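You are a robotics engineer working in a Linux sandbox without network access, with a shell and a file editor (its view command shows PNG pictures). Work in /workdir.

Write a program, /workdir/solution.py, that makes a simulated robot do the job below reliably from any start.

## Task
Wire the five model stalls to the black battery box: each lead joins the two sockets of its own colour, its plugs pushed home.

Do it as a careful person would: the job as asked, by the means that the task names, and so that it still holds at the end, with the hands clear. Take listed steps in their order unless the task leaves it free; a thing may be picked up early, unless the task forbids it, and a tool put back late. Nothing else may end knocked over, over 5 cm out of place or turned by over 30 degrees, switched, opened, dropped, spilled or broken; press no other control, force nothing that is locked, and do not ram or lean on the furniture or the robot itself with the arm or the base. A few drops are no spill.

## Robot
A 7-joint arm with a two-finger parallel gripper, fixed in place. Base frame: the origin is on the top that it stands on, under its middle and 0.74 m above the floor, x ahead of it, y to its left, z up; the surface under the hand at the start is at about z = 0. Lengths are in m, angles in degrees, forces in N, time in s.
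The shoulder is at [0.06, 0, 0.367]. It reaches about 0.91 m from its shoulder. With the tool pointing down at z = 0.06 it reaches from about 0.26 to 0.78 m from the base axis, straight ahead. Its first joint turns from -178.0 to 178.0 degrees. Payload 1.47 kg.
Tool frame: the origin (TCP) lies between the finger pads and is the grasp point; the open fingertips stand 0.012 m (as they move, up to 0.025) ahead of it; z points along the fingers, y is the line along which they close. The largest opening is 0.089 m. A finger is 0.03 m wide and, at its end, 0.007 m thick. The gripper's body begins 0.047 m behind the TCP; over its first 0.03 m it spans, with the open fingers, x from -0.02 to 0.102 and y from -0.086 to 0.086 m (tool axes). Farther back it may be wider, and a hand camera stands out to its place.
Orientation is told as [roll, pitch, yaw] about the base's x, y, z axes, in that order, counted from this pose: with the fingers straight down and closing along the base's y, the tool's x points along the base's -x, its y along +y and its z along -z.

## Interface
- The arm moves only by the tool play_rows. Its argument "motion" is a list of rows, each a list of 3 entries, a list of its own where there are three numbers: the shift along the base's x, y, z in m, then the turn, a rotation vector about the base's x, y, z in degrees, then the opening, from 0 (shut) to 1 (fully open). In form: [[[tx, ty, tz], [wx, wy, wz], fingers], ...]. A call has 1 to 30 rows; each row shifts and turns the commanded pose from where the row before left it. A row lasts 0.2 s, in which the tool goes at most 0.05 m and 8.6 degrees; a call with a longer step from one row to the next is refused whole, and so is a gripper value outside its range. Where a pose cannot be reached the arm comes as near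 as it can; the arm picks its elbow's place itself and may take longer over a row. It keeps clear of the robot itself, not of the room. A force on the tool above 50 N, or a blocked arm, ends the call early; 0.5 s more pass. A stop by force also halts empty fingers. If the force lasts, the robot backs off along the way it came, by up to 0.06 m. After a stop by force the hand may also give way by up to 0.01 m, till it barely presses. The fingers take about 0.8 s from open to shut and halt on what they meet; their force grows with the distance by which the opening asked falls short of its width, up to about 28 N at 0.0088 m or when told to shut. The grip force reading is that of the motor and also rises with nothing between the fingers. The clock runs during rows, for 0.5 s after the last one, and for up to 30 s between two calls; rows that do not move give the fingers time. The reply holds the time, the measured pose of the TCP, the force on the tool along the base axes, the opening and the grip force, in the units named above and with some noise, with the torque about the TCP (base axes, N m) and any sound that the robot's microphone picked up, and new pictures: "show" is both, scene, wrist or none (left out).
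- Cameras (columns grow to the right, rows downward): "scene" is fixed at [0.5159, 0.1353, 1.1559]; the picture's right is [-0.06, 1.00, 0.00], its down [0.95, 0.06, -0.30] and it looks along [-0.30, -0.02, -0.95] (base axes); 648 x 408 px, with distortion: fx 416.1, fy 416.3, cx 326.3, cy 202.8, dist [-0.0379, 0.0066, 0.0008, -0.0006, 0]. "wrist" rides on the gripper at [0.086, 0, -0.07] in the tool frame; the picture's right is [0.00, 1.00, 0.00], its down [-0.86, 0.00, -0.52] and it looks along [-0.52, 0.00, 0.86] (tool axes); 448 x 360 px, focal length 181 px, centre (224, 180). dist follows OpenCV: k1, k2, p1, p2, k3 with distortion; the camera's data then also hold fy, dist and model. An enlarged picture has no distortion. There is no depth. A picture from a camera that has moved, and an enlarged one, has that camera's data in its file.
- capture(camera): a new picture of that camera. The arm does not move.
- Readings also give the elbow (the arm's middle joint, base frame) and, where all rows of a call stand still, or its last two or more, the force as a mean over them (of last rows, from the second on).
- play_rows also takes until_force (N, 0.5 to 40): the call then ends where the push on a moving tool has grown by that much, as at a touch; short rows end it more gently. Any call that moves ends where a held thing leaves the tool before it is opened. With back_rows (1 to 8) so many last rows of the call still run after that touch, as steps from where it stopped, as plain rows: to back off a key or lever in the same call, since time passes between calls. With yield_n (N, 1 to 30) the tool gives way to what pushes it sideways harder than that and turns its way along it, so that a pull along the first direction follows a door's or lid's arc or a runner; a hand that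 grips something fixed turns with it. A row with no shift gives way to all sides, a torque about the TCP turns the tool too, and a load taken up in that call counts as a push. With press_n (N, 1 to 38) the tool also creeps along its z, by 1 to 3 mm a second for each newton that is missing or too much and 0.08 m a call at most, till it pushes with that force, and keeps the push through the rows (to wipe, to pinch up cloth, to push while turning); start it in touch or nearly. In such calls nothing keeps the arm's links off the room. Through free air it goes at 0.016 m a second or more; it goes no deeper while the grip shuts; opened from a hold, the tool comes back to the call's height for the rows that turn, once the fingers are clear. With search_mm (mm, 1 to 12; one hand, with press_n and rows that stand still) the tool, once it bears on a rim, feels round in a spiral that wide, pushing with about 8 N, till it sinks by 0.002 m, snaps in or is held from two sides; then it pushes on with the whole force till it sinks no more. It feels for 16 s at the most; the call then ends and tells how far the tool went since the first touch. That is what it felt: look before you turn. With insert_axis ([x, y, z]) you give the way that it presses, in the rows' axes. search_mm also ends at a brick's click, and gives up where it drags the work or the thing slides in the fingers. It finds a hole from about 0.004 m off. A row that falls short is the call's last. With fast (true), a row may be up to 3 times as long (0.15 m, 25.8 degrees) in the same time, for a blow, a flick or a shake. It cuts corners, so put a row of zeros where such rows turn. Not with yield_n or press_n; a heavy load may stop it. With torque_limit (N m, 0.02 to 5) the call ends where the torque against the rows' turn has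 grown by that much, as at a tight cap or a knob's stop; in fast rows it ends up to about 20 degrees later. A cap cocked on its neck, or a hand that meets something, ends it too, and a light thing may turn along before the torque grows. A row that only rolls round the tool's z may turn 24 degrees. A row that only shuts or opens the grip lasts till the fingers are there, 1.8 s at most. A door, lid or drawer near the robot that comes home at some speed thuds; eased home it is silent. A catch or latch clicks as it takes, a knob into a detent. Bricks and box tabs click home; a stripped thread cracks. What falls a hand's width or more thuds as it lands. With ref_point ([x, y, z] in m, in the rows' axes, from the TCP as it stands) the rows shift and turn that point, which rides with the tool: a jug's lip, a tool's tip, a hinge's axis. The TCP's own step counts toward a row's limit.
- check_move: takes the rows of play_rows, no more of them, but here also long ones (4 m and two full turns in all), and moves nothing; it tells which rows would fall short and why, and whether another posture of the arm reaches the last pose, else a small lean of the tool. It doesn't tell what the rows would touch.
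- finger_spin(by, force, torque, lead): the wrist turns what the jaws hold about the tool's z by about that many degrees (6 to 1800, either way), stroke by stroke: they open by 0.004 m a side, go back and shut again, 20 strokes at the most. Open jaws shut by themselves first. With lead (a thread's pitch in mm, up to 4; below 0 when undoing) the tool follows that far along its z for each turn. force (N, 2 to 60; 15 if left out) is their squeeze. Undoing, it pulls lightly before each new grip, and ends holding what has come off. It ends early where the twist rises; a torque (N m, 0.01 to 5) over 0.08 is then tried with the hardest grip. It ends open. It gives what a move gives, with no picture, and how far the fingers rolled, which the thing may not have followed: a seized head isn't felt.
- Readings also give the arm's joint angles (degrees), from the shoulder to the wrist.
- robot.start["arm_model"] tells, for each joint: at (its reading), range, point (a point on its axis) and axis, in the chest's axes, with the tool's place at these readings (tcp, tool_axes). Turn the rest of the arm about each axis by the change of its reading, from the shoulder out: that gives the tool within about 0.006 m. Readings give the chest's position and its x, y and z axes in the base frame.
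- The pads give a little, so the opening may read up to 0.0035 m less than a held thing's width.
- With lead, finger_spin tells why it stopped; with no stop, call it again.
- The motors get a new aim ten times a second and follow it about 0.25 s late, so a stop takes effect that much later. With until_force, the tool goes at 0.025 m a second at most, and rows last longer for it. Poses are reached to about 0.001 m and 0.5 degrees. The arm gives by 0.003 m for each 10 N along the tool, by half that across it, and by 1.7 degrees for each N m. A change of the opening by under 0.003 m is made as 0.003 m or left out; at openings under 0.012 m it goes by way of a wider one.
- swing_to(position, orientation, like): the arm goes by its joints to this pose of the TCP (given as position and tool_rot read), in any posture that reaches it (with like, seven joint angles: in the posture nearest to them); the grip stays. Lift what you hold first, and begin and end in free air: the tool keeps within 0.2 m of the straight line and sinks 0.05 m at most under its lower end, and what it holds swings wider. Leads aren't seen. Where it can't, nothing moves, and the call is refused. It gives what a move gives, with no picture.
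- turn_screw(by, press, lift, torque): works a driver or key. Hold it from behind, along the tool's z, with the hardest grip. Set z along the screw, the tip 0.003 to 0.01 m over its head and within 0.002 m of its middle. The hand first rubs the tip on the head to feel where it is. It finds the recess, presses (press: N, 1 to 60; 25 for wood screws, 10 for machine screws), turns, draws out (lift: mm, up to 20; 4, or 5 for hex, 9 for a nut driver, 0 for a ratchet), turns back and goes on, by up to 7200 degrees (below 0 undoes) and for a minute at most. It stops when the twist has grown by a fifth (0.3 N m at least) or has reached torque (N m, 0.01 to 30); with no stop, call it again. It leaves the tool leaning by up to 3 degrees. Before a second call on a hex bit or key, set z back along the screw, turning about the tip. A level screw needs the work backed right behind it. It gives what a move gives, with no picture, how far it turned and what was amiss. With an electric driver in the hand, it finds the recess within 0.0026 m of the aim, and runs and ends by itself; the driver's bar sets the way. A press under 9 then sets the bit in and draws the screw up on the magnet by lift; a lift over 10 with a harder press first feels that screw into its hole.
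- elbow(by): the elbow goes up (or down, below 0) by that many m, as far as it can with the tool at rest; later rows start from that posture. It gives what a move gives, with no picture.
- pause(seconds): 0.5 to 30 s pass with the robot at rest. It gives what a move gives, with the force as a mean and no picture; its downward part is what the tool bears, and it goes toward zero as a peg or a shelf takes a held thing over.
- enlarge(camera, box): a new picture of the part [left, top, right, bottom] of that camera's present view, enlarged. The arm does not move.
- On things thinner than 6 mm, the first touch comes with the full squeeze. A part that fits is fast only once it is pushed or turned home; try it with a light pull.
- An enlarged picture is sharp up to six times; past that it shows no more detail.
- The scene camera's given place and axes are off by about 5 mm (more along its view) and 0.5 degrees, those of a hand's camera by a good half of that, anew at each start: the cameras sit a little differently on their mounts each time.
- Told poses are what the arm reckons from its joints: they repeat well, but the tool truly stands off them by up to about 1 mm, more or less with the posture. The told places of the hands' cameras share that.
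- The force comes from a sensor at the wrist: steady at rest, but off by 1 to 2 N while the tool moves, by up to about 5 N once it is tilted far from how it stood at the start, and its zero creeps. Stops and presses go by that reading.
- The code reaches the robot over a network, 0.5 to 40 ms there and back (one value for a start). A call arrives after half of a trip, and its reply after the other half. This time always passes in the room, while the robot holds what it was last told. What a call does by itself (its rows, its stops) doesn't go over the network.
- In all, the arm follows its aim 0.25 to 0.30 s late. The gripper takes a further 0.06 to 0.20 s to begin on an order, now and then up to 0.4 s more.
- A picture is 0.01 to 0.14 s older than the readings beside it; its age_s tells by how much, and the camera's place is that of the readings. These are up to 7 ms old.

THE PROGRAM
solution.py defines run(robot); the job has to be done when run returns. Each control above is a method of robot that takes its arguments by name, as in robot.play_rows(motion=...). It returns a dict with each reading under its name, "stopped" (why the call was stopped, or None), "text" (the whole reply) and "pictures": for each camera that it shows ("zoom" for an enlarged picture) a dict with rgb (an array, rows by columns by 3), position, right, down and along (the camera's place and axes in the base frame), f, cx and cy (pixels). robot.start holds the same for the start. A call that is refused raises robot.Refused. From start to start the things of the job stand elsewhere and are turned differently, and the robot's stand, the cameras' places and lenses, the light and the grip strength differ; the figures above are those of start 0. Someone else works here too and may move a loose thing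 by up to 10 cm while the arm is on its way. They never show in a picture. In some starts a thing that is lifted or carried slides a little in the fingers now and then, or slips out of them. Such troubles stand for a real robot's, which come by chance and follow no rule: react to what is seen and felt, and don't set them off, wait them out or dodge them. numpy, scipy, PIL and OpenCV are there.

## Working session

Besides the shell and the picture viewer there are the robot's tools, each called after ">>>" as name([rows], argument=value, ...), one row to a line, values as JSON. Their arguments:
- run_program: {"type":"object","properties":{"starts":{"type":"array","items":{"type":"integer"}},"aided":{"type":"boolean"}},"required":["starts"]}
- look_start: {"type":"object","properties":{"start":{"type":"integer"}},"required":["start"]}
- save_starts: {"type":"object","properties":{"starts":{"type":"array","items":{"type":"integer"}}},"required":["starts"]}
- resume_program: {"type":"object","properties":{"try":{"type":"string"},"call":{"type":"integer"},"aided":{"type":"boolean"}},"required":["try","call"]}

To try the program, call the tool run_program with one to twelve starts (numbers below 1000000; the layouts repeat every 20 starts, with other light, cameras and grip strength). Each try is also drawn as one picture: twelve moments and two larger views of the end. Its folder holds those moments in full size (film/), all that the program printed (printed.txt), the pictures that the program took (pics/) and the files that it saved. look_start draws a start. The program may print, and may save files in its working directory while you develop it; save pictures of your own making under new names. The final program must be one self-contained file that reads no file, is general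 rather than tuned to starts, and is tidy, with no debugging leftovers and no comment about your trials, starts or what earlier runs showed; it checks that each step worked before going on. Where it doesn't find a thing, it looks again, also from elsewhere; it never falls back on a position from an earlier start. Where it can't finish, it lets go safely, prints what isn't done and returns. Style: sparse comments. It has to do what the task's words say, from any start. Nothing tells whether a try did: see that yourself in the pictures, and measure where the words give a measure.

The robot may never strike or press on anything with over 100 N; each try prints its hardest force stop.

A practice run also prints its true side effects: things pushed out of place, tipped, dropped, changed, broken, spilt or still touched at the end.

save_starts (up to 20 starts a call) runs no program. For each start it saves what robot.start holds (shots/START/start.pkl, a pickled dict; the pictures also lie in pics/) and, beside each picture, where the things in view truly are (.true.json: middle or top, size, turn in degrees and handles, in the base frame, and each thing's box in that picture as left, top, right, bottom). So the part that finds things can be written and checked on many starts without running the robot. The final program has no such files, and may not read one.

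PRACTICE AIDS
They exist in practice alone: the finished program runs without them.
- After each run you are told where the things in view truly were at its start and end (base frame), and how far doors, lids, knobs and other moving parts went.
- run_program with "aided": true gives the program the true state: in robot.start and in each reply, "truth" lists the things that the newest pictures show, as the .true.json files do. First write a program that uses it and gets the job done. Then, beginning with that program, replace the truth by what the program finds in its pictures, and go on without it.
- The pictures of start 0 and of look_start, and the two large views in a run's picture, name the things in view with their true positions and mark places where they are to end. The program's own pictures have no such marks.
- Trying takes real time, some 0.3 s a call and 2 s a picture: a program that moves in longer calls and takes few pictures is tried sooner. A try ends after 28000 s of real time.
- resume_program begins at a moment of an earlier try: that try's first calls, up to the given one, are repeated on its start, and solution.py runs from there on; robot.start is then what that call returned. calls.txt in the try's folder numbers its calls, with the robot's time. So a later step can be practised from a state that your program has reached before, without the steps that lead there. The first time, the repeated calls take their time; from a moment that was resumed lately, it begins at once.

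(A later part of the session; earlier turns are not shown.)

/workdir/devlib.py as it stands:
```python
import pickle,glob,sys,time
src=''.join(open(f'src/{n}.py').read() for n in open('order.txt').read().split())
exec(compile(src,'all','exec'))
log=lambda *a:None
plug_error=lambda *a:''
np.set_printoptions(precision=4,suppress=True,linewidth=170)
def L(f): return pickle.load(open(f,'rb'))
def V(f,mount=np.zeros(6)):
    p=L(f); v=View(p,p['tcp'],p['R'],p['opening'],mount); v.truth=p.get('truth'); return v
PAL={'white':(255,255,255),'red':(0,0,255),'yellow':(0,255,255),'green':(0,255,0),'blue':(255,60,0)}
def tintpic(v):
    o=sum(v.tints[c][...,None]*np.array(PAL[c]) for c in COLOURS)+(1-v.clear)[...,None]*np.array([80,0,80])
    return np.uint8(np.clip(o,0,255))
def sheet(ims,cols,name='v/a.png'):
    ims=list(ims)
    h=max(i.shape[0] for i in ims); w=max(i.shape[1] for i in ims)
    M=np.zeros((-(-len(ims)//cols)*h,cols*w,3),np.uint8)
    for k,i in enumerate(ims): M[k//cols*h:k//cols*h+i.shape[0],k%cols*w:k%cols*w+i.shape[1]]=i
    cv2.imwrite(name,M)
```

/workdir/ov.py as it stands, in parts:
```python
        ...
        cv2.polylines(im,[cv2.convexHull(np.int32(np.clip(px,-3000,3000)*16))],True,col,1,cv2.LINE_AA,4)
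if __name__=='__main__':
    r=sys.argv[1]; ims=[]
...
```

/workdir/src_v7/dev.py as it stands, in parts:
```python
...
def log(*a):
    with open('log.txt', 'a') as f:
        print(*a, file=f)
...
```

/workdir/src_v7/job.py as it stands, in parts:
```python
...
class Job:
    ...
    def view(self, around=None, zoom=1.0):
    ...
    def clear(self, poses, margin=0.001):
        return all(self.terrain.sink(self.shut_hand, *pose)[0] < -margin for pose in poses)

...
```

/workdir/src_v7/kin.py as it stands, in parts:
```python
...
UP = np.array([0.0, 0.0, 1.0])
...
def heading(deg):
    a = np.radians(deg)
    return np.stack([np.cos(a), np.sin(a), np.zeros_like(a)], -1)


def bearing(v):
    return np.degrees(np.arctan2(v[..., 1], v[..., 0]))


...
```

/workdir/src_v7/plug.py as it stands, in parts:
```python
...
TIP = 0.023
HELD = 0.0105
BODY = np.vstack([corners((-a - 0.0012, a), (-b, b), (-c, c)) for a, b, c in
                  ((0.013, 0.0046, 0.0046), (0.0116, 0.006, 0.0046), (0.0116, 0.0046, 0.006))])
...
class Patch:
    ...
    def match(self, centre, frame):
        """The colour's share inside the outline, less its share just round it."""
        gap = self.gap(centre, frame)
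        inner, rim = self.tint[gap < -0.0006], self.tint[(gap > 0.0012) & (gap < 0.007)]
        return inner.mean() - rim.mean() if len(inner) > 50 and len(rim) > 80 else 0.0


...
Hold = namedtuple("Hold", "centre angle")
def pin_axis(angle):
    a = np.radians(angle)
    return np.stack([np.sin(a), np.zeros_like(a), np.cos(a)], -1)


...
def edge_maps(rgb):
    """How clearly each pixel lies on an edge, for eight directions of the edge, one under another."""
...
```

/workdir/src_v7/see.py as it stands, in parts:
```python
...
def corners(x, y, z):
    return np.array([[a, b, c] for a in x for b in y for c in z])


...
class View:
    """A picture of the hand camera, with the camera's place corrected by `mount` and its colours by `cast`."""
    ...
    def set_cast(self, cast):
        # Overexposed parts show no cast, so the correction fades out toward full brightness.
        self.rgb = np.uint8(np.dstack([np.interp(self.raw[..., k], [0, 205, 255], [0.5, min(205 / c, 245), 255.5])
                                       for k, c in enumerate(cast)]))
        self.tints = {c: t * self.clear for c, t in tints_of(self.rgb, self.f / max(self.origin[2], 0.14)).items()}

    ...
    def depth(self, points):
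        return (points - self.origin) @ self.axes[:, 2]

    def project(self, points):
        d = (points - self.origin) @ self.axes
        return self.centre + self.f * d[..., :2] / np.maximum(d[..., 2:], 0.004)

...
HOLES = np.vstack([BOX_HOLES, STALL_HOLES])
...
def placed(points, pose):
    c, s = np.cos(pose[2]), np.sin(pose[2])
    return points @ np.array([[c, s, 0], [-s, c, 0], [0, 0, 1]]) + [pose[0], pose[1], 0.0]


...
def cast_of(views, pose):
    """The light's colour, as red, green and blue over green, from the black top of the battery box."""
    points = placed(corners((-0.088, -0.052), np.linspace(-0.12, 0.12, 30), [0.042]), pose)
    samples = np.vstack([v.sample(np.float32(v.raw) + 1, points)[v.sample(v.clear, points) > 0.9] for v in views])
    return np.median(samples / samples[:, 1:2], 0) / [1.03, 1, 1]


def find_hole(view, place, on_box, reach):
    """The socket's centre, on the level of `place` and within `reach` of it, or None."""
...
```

View /workdir/v/a.png

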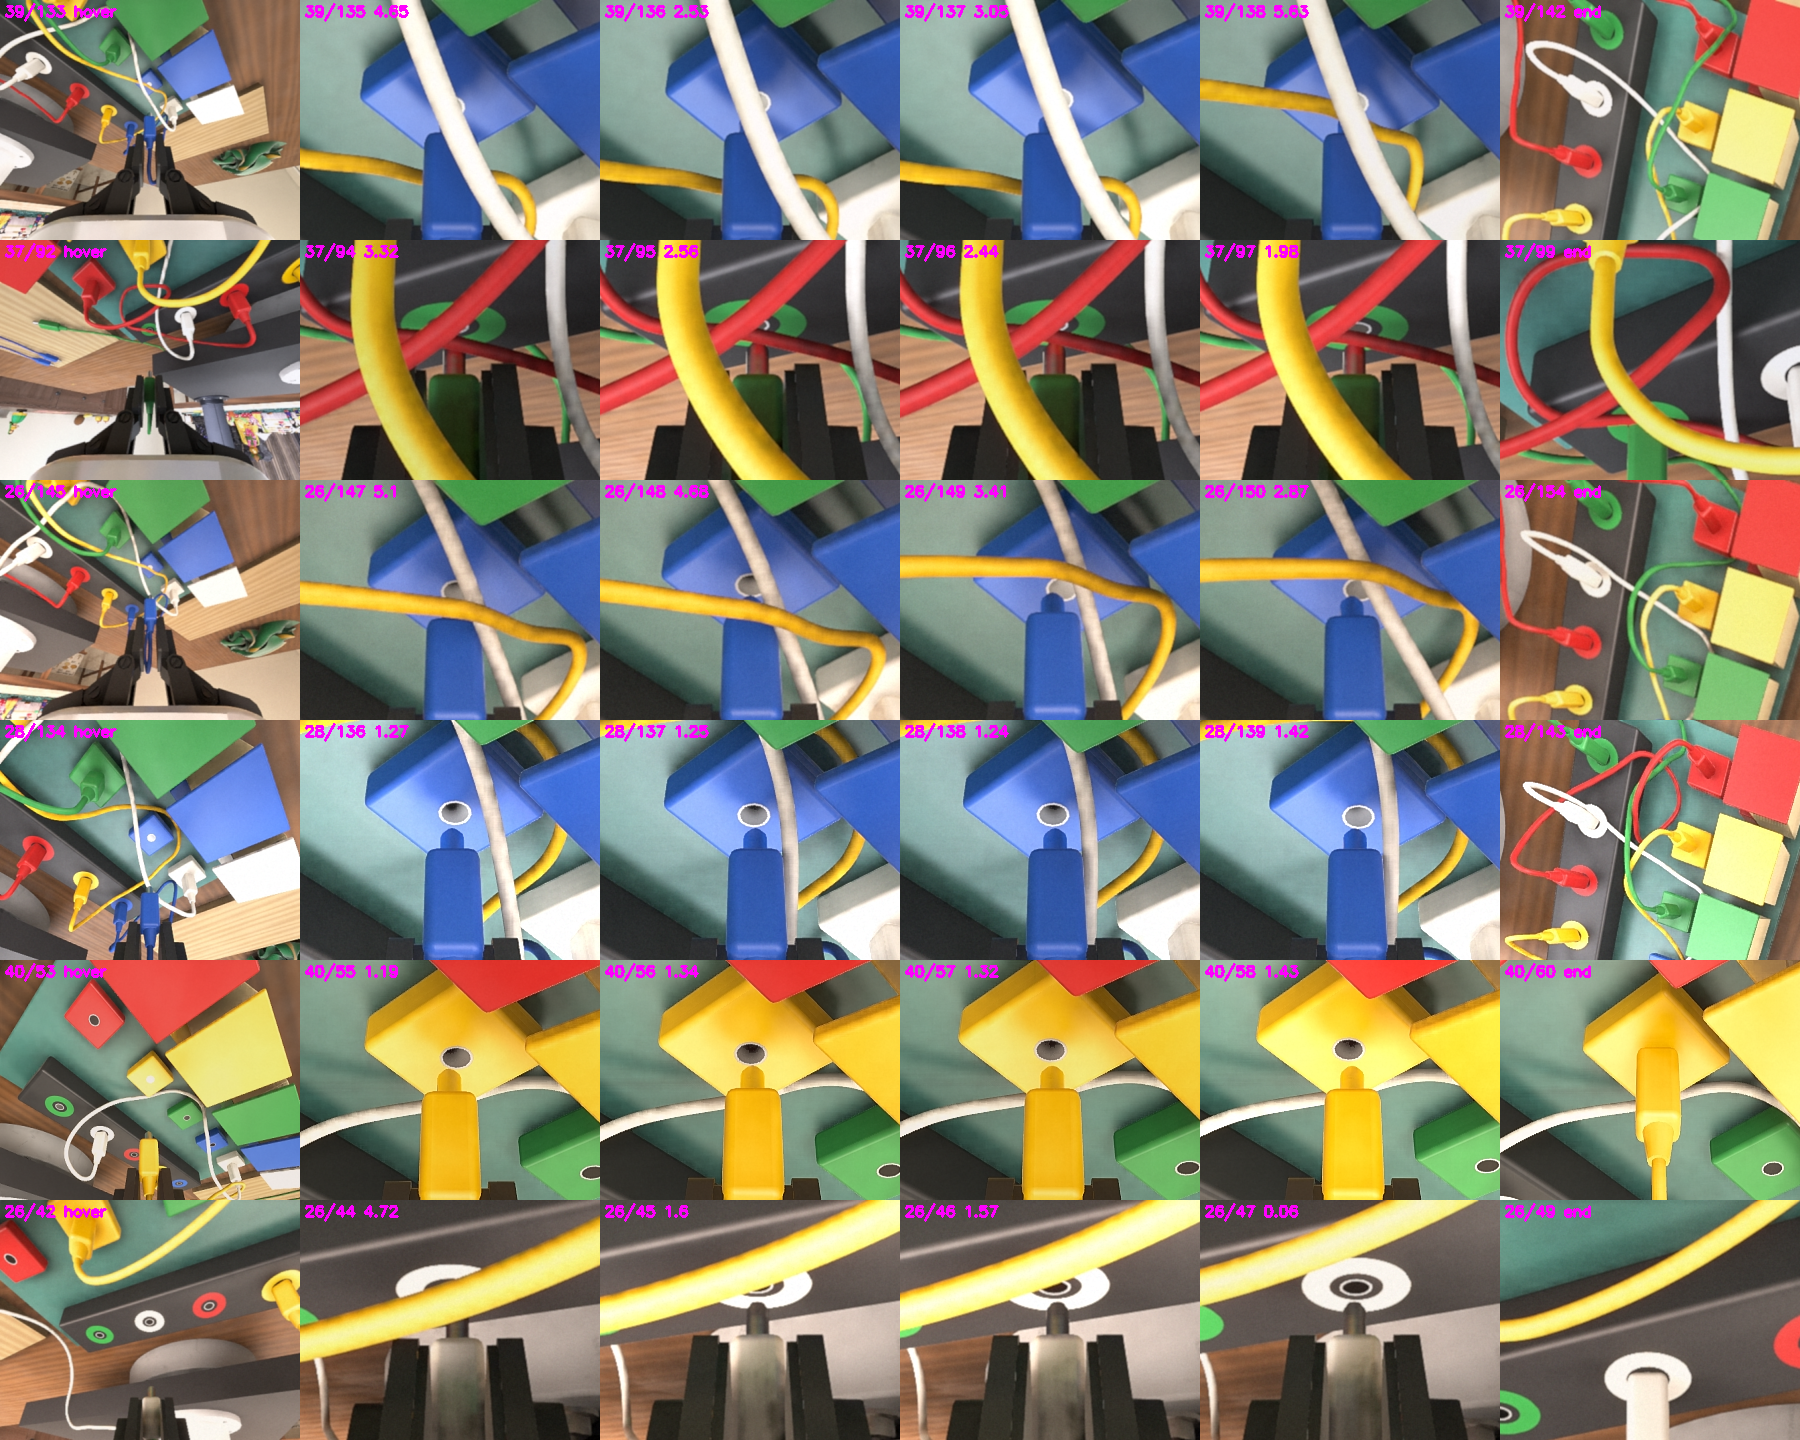

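```bash
cd /workdir && grep -A2 -B3 "# 602 " runs/035_start32/log.txt | cut -c1-220; cat > cb.py <<'EOF'
exec(open('ov.py').read().split("\nif __"+"name__")[0])
def dataset(runs):
    for r in runs:
        txt=open(f'runs/{r}/log.txt').read(); x=np.array(re.search(r'calibrate \d+ \[(.*?)\]',txt,re.S).group(1).split(),float)
        cast=cast_of([V(f'runs/{r}/v{k:03d}.pkl',x[:6]) for k in range(4)],x[6:])
        for b,B in enumerate(txt.split('=====')[1:]):
            k=min(map(int,re.findall(r'\d+',B.split(']')[0]))); last=hold=None
            for l in B.splitlines():
                m=re.match(r'  # pic (\d+)',l)
                if m: last=int(m.group(1))
                if l.startswith('  HELD'): h=np.array(re.search(r'\((.*?)\)',l).group(1).split(','),float); hold=Hold(h[:3]/1000,h[3])
                if l.startswith('  odd'):
                    v=V(f'runs/{r}/v{last:03d}.pkl',x[:6]); v.set_cast(cast); hole=placed(HOLES[k],x[6:]); f=find_hole(v,hole,k<5,.004)
                    if f is None:
                        tip=v.tcp+v.tool@(hold.centre+TIP*pin_axis(hold.angle)); f=np.r_[(.5*(tip+hole))[:2],hole[2]]
                    del v.tints; v.truth=None
                    yield dict(name=f'{r[9:]}/{b}/{last}',v=v,hole=f,hold=hold,odd=float(l.split()[1]))
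if __name__=='__main__':
    D=list(dataset([d[5:] for d in sorted(glob.glob('runs/035_*'))+sorted(glob.glob('runs/024_*'))]))
    for d in D: d['v']=d['v'].__dict__; d['hold']=tuple(d['hold'])
    pickle.dump(D,open('cords.pkl','wb')); print(len(D))
EOF
python3 cb.py
cat > cb2.py <<'EOF'
exec(open('ov.py').read().split("\nif __"+"name__")[0])
def cord_fit(view, hole, hold):
    free = view.clear.copy()
    pin = corners((0.013, TIP), (-0.0025, 0.0025), (-0.0025, 0.0025))
    frame = np.array([pin_axis(hold.angle), [0, 1, 0], pin_axis(hold.angle + 90)])
    for part in (BODY, pin):
        outline = view.project(view.tcp + (hold.centre + part @ frame) @ view.tool.T)
        cv2.fillConvexPoly(free, cv2.convexHull(np.int32(outline)), 0.0)
    free, maps, height = cv2.erode(free, np.ones((9, 9))), cv2.dilate(edge_maps(view.rgb), np.ones((2, 2))), len(free)
    toward, offset, level, bend = (a.reshape(-1, 1, 1) for a in np.meshgrid(
        np.arange(0.0, 360.0, 6.0), np.arange(0, 0.0086, 0.0004), (0.0017, 0.005, 0.008), (-24, -12, 0, 12, 24)))
    along = np.linspace(-0.015, 0.015, 16)[:, None]
    points = hole + level * UP + (offset + bend * along ** 2) * heading(toward[..., 0]) + along * heading(toward[..., 0] + 90)
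    pixels = view.project(points)
    normal = bearing(np.gradient(pixels, axis=1)) + 90
    reach = view.f * 0.00165 * heading(normal)[..., :2] / view.depth(points)[..., None]
    sides, seen = [], 1.0
    for edge in np.float32([pixels - reach, pixels + reach]):
        rows = np.clip(edge[..., 1], 0, height - 1) + height * np.float32(np.round(normal / 22.5) % 8)
        sides.append(cv2.remap(maps, edge[..., 0], rows, cv2.INTER_LINEAR))
        seen = seen * cv2.remap(free, edge[..., 0], edge[..., 1], cv2.INTER_LINEAR)
    scores = (seen * np.clip(np.minimum(*sides), 0, 0.7)).sum(1) / (seen.sum(1) + 2) - 6 * level.ravel()
    k = scores.argmax()
    return scores[k], toward.flat[k], offset.flat[k], level.flat[k], pixels[k]
def one(d):
    v=View.__new__(View); v.__dict__=d['v']; s,a,o,h,px=cord_fit(v,d['hole'],Hold(*d['hold']))
    im=v.rgb[...,::-1].copy(); c=np.int32(v.project(d['hole']))
    for p in px: cv2.circle(im,tuple(np.int32(p)),1,(255,0,255),-1)
    im=np.pad(im,((200,200),(200,200),(0,0)))[c[1]+130:c[1]+280,c[0]+110:c[0]+290].copy()
    cv2.putText(im,f"{s:.2f} d{o*1000:.0f} h{h*1000:.0f} o{d['odd']:.1f}",(2,12),0,.45,(255,0,255),1); cv2.putText(im,d['name'],(2,146),0,.45,(255,0,255),1)
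    return s,im
if __name__=='__main__':
    from multiprocessing import Pool
    D=L('cords.pkl'); t=time.time(); R=sorted(Pool(2).map(one,D),key=lambda r:-r[0]); print(time.time()-t,np.round([r[0] for r in R[::10]],2))
    sheet([r[1] for r in R[:90]],10); sheet([r[1] for r in R[90:180]],10,'v/b.png')
EOF
python3 cb2.py
```

```text
  # 599 play_  790.4 [0.2375, 0.0935, 0.08] [ 13  -1   6 171  50  26  20] 0.012 [-1.3, 1.6, 11.0] g 28.3  
  # 600 play_  791.2 [0.2376, 0.0941, 0.0794] [ 13  -1   7 171  50  26  20] 0.012 [1.7, 2.2, 13.5] g 28.1  
  # 601 play_  792.0 [0.2378, 0.0951, 0.0778] [ 13   0   7 171  51  25  19] 0.012 [-2.2, 0.1, 14.9] g 28.2  
  # 602 play_  793.0 [0.2375, 0.0947, 0.0777] [ 13   0   7 171  51  25  19] 0.012 [-0.8, -2.0, 1.4] g 27.6  stopped in row 1: the held thing left the tool; the commanded pose is now the measured one
  # 603 play_  793.8 [0.2377, 0.0948, 0.0777] [ 13   0   7 171  51  25  19] 0.012 [-2.1, -0.8, 8.1] g 27.5  
  # 604 play_  794.5 [0.2378, 0.0947, 0.0776] [ 13   0   7 171  51  25  19] 0.012 [-2.9, 1.1, 11.7] g 28.3  
315
21.58483862876892 [0.42 0.37 0.35 0.34 0.33 0.32 0.31 0.3  0.3  0.29 0.28 0.27 0.27 0.26 0.26 0.25 0.24 0.22 0.21 0.2  0.2  0.19 0.18 0.18 0.17 0.17 0.17 0.16 0.16 0.15 0.14 0.14]
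```

View /workdir/v/a.png

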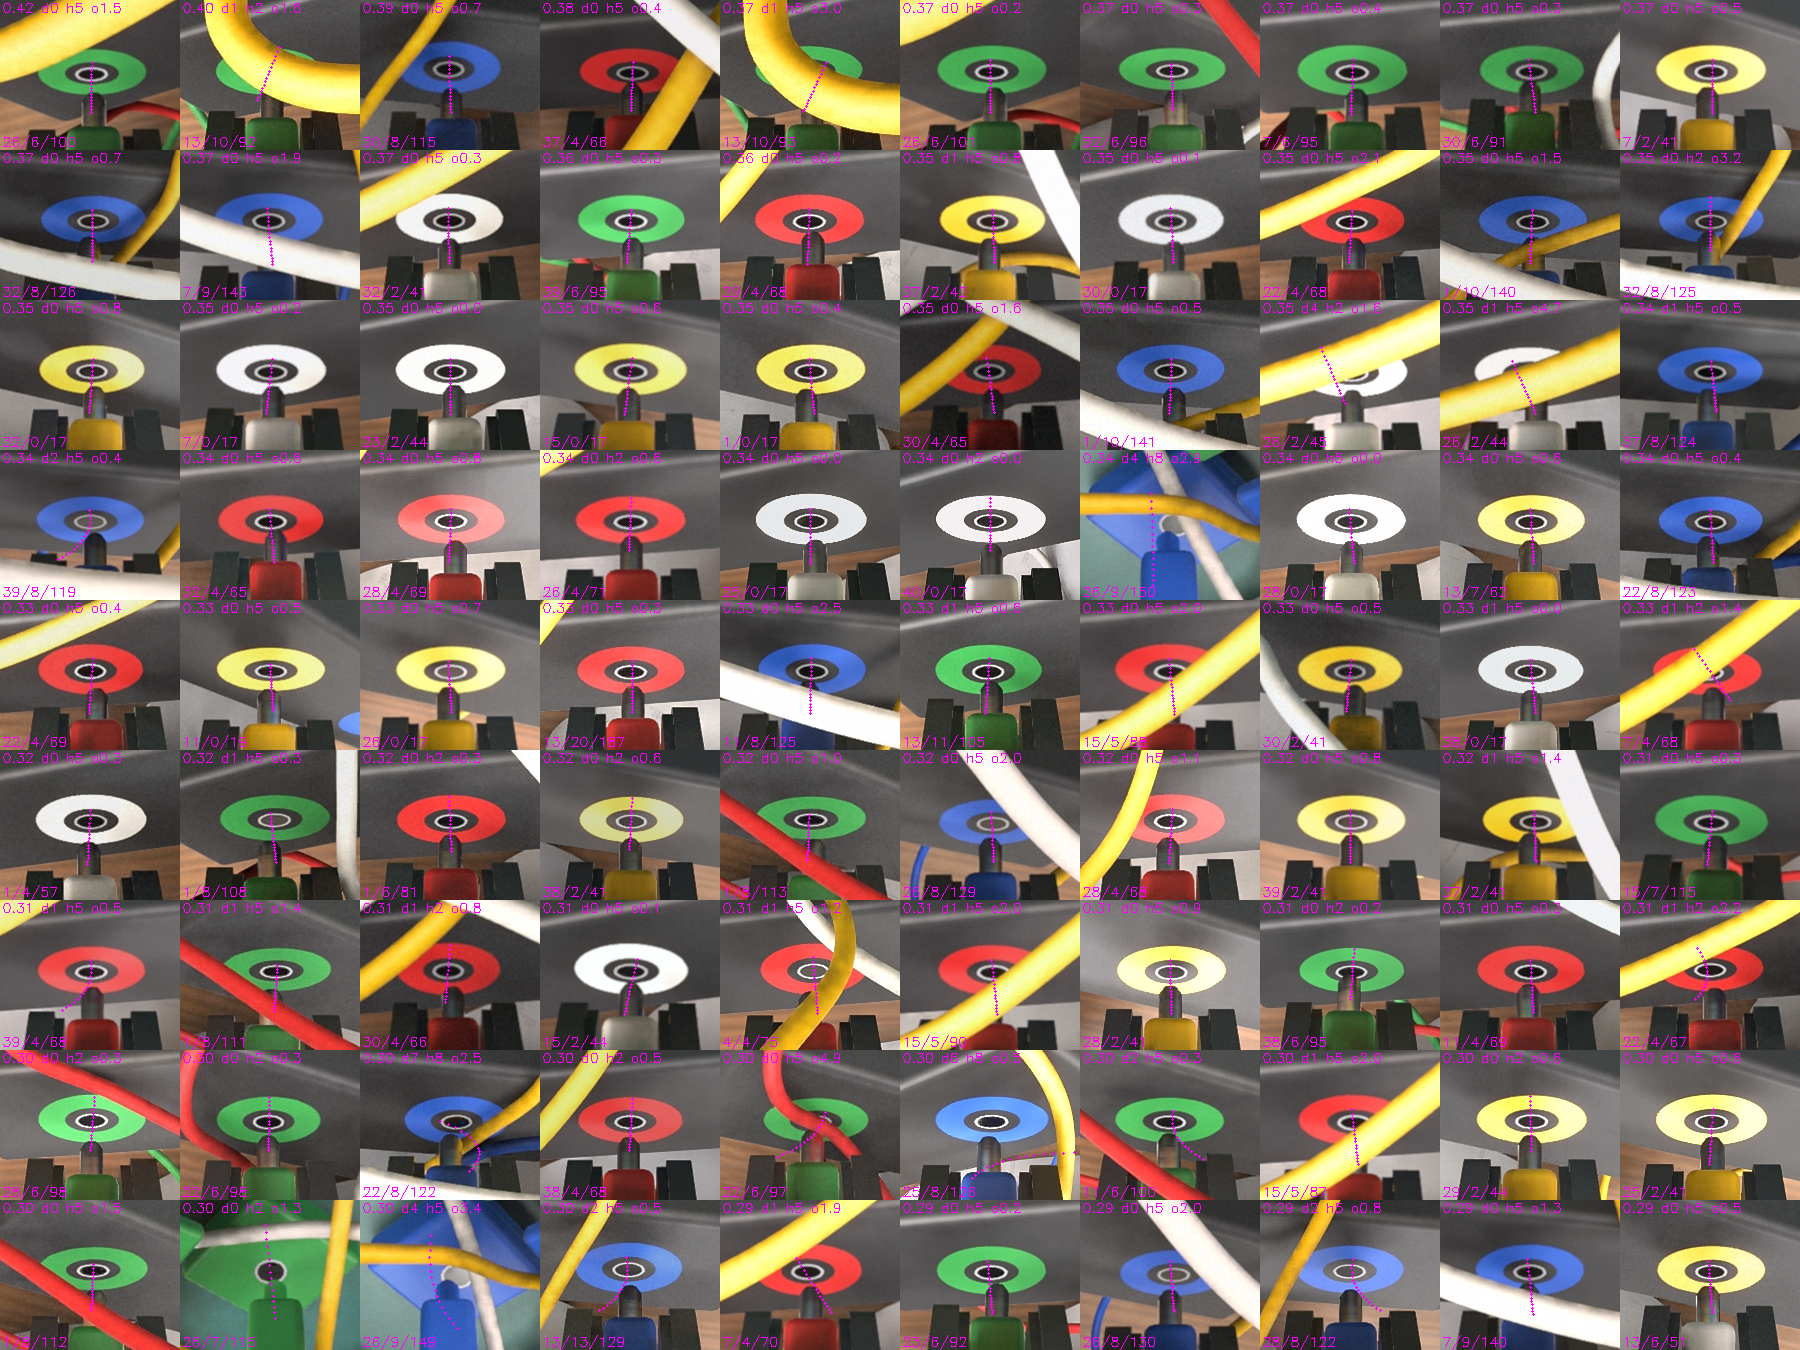

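```bash
cd /workdir && ls && wc -l src/*.py && cat build.py
```

```text
base.py
build.py
cb.py
cb2.py
ch1.py
ch2.py
ch3.py
cl.py
cords.pkl
cu.py
dab.py
devlib.py
e1.py
e2.py
e3.py
e4.py
e5.py
ed.py
exp1.py
exp10.py
exp11.py
exp12.py
exp13.py
exp2.py
exp3.py
exp4.py
exp5.py
exp6.py
exp7.py
exp8.py
exp9.py
fin.py
g1.py
g2.py
g3.py
g4.py
geo.py
hd.py
ins.py
ins2.py
lg.py
mont.py
order.txt
ov.py
pics
piv.py
rep.py
runs
s2.py
s3.py
sh.py
shots
sim
smoke.py
solution.py
src
src_v1
src_v2
src_v3
src_v4
src_v5
src_v6
src_v7
st.py
start0
t1.py
t10.py
t11.py
t12.py
t13.py
t14.py
t15.py
t16.py
t17.py
t18.py
t19.py
t2.py
t20.py
t21.py
t22.py
t23.py
t24.py
t25.py
t26.py
t27.py
t28.py
t3.py
t4.py
t5.py
t6.py
t7.py
t8.py
t9.py
t_col.py
t_kin.py
topview.py
tr.py
v
wb1.py
wb2.py
wb3.py
wb4.py
wb5.py
wb6.py
  101 src/arm.py
   77 src/dev.py
  875 src/job.py
  124 src/kin.py
  218 src/plug.py
   81 src/push.py
  221 src/see.py
  132 src/world.py
 1829 total
import sys
final='final' in sys.argv
names=open('order.txt').read().split()
s=''.join(open(f'src/{n}.py').read() for n in names)
if final: s=''.join(l for l in s.splitlines(True) if '# DEV' not in l)
else: s+=open('src/dev.py').read()
for a in sys.argv[1:]:
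    if a.endswith('.py'): s+=open(a).read()
open('solution.py','w').write(s); compile(s,'solution.py','exec'); print(len(s.splitlines()),'lines')
import symtable,builtins
top=symtable.symtable(s,'s','exec'); known={x.get_name() for x in top.get_symbols() if x.is_assigned() or x.is_imported() or x.is_namespace()}|set(dir(builtins))
def walk(t):
    for x in t.get_symbols():
        if x.is_referenced() and x.is_global() and x.get_name() not in known: print('UNDEFINED',x.get_name(),'in',t.get_name())
    for c in t.get_children(): walk(c)
walk(top)
```

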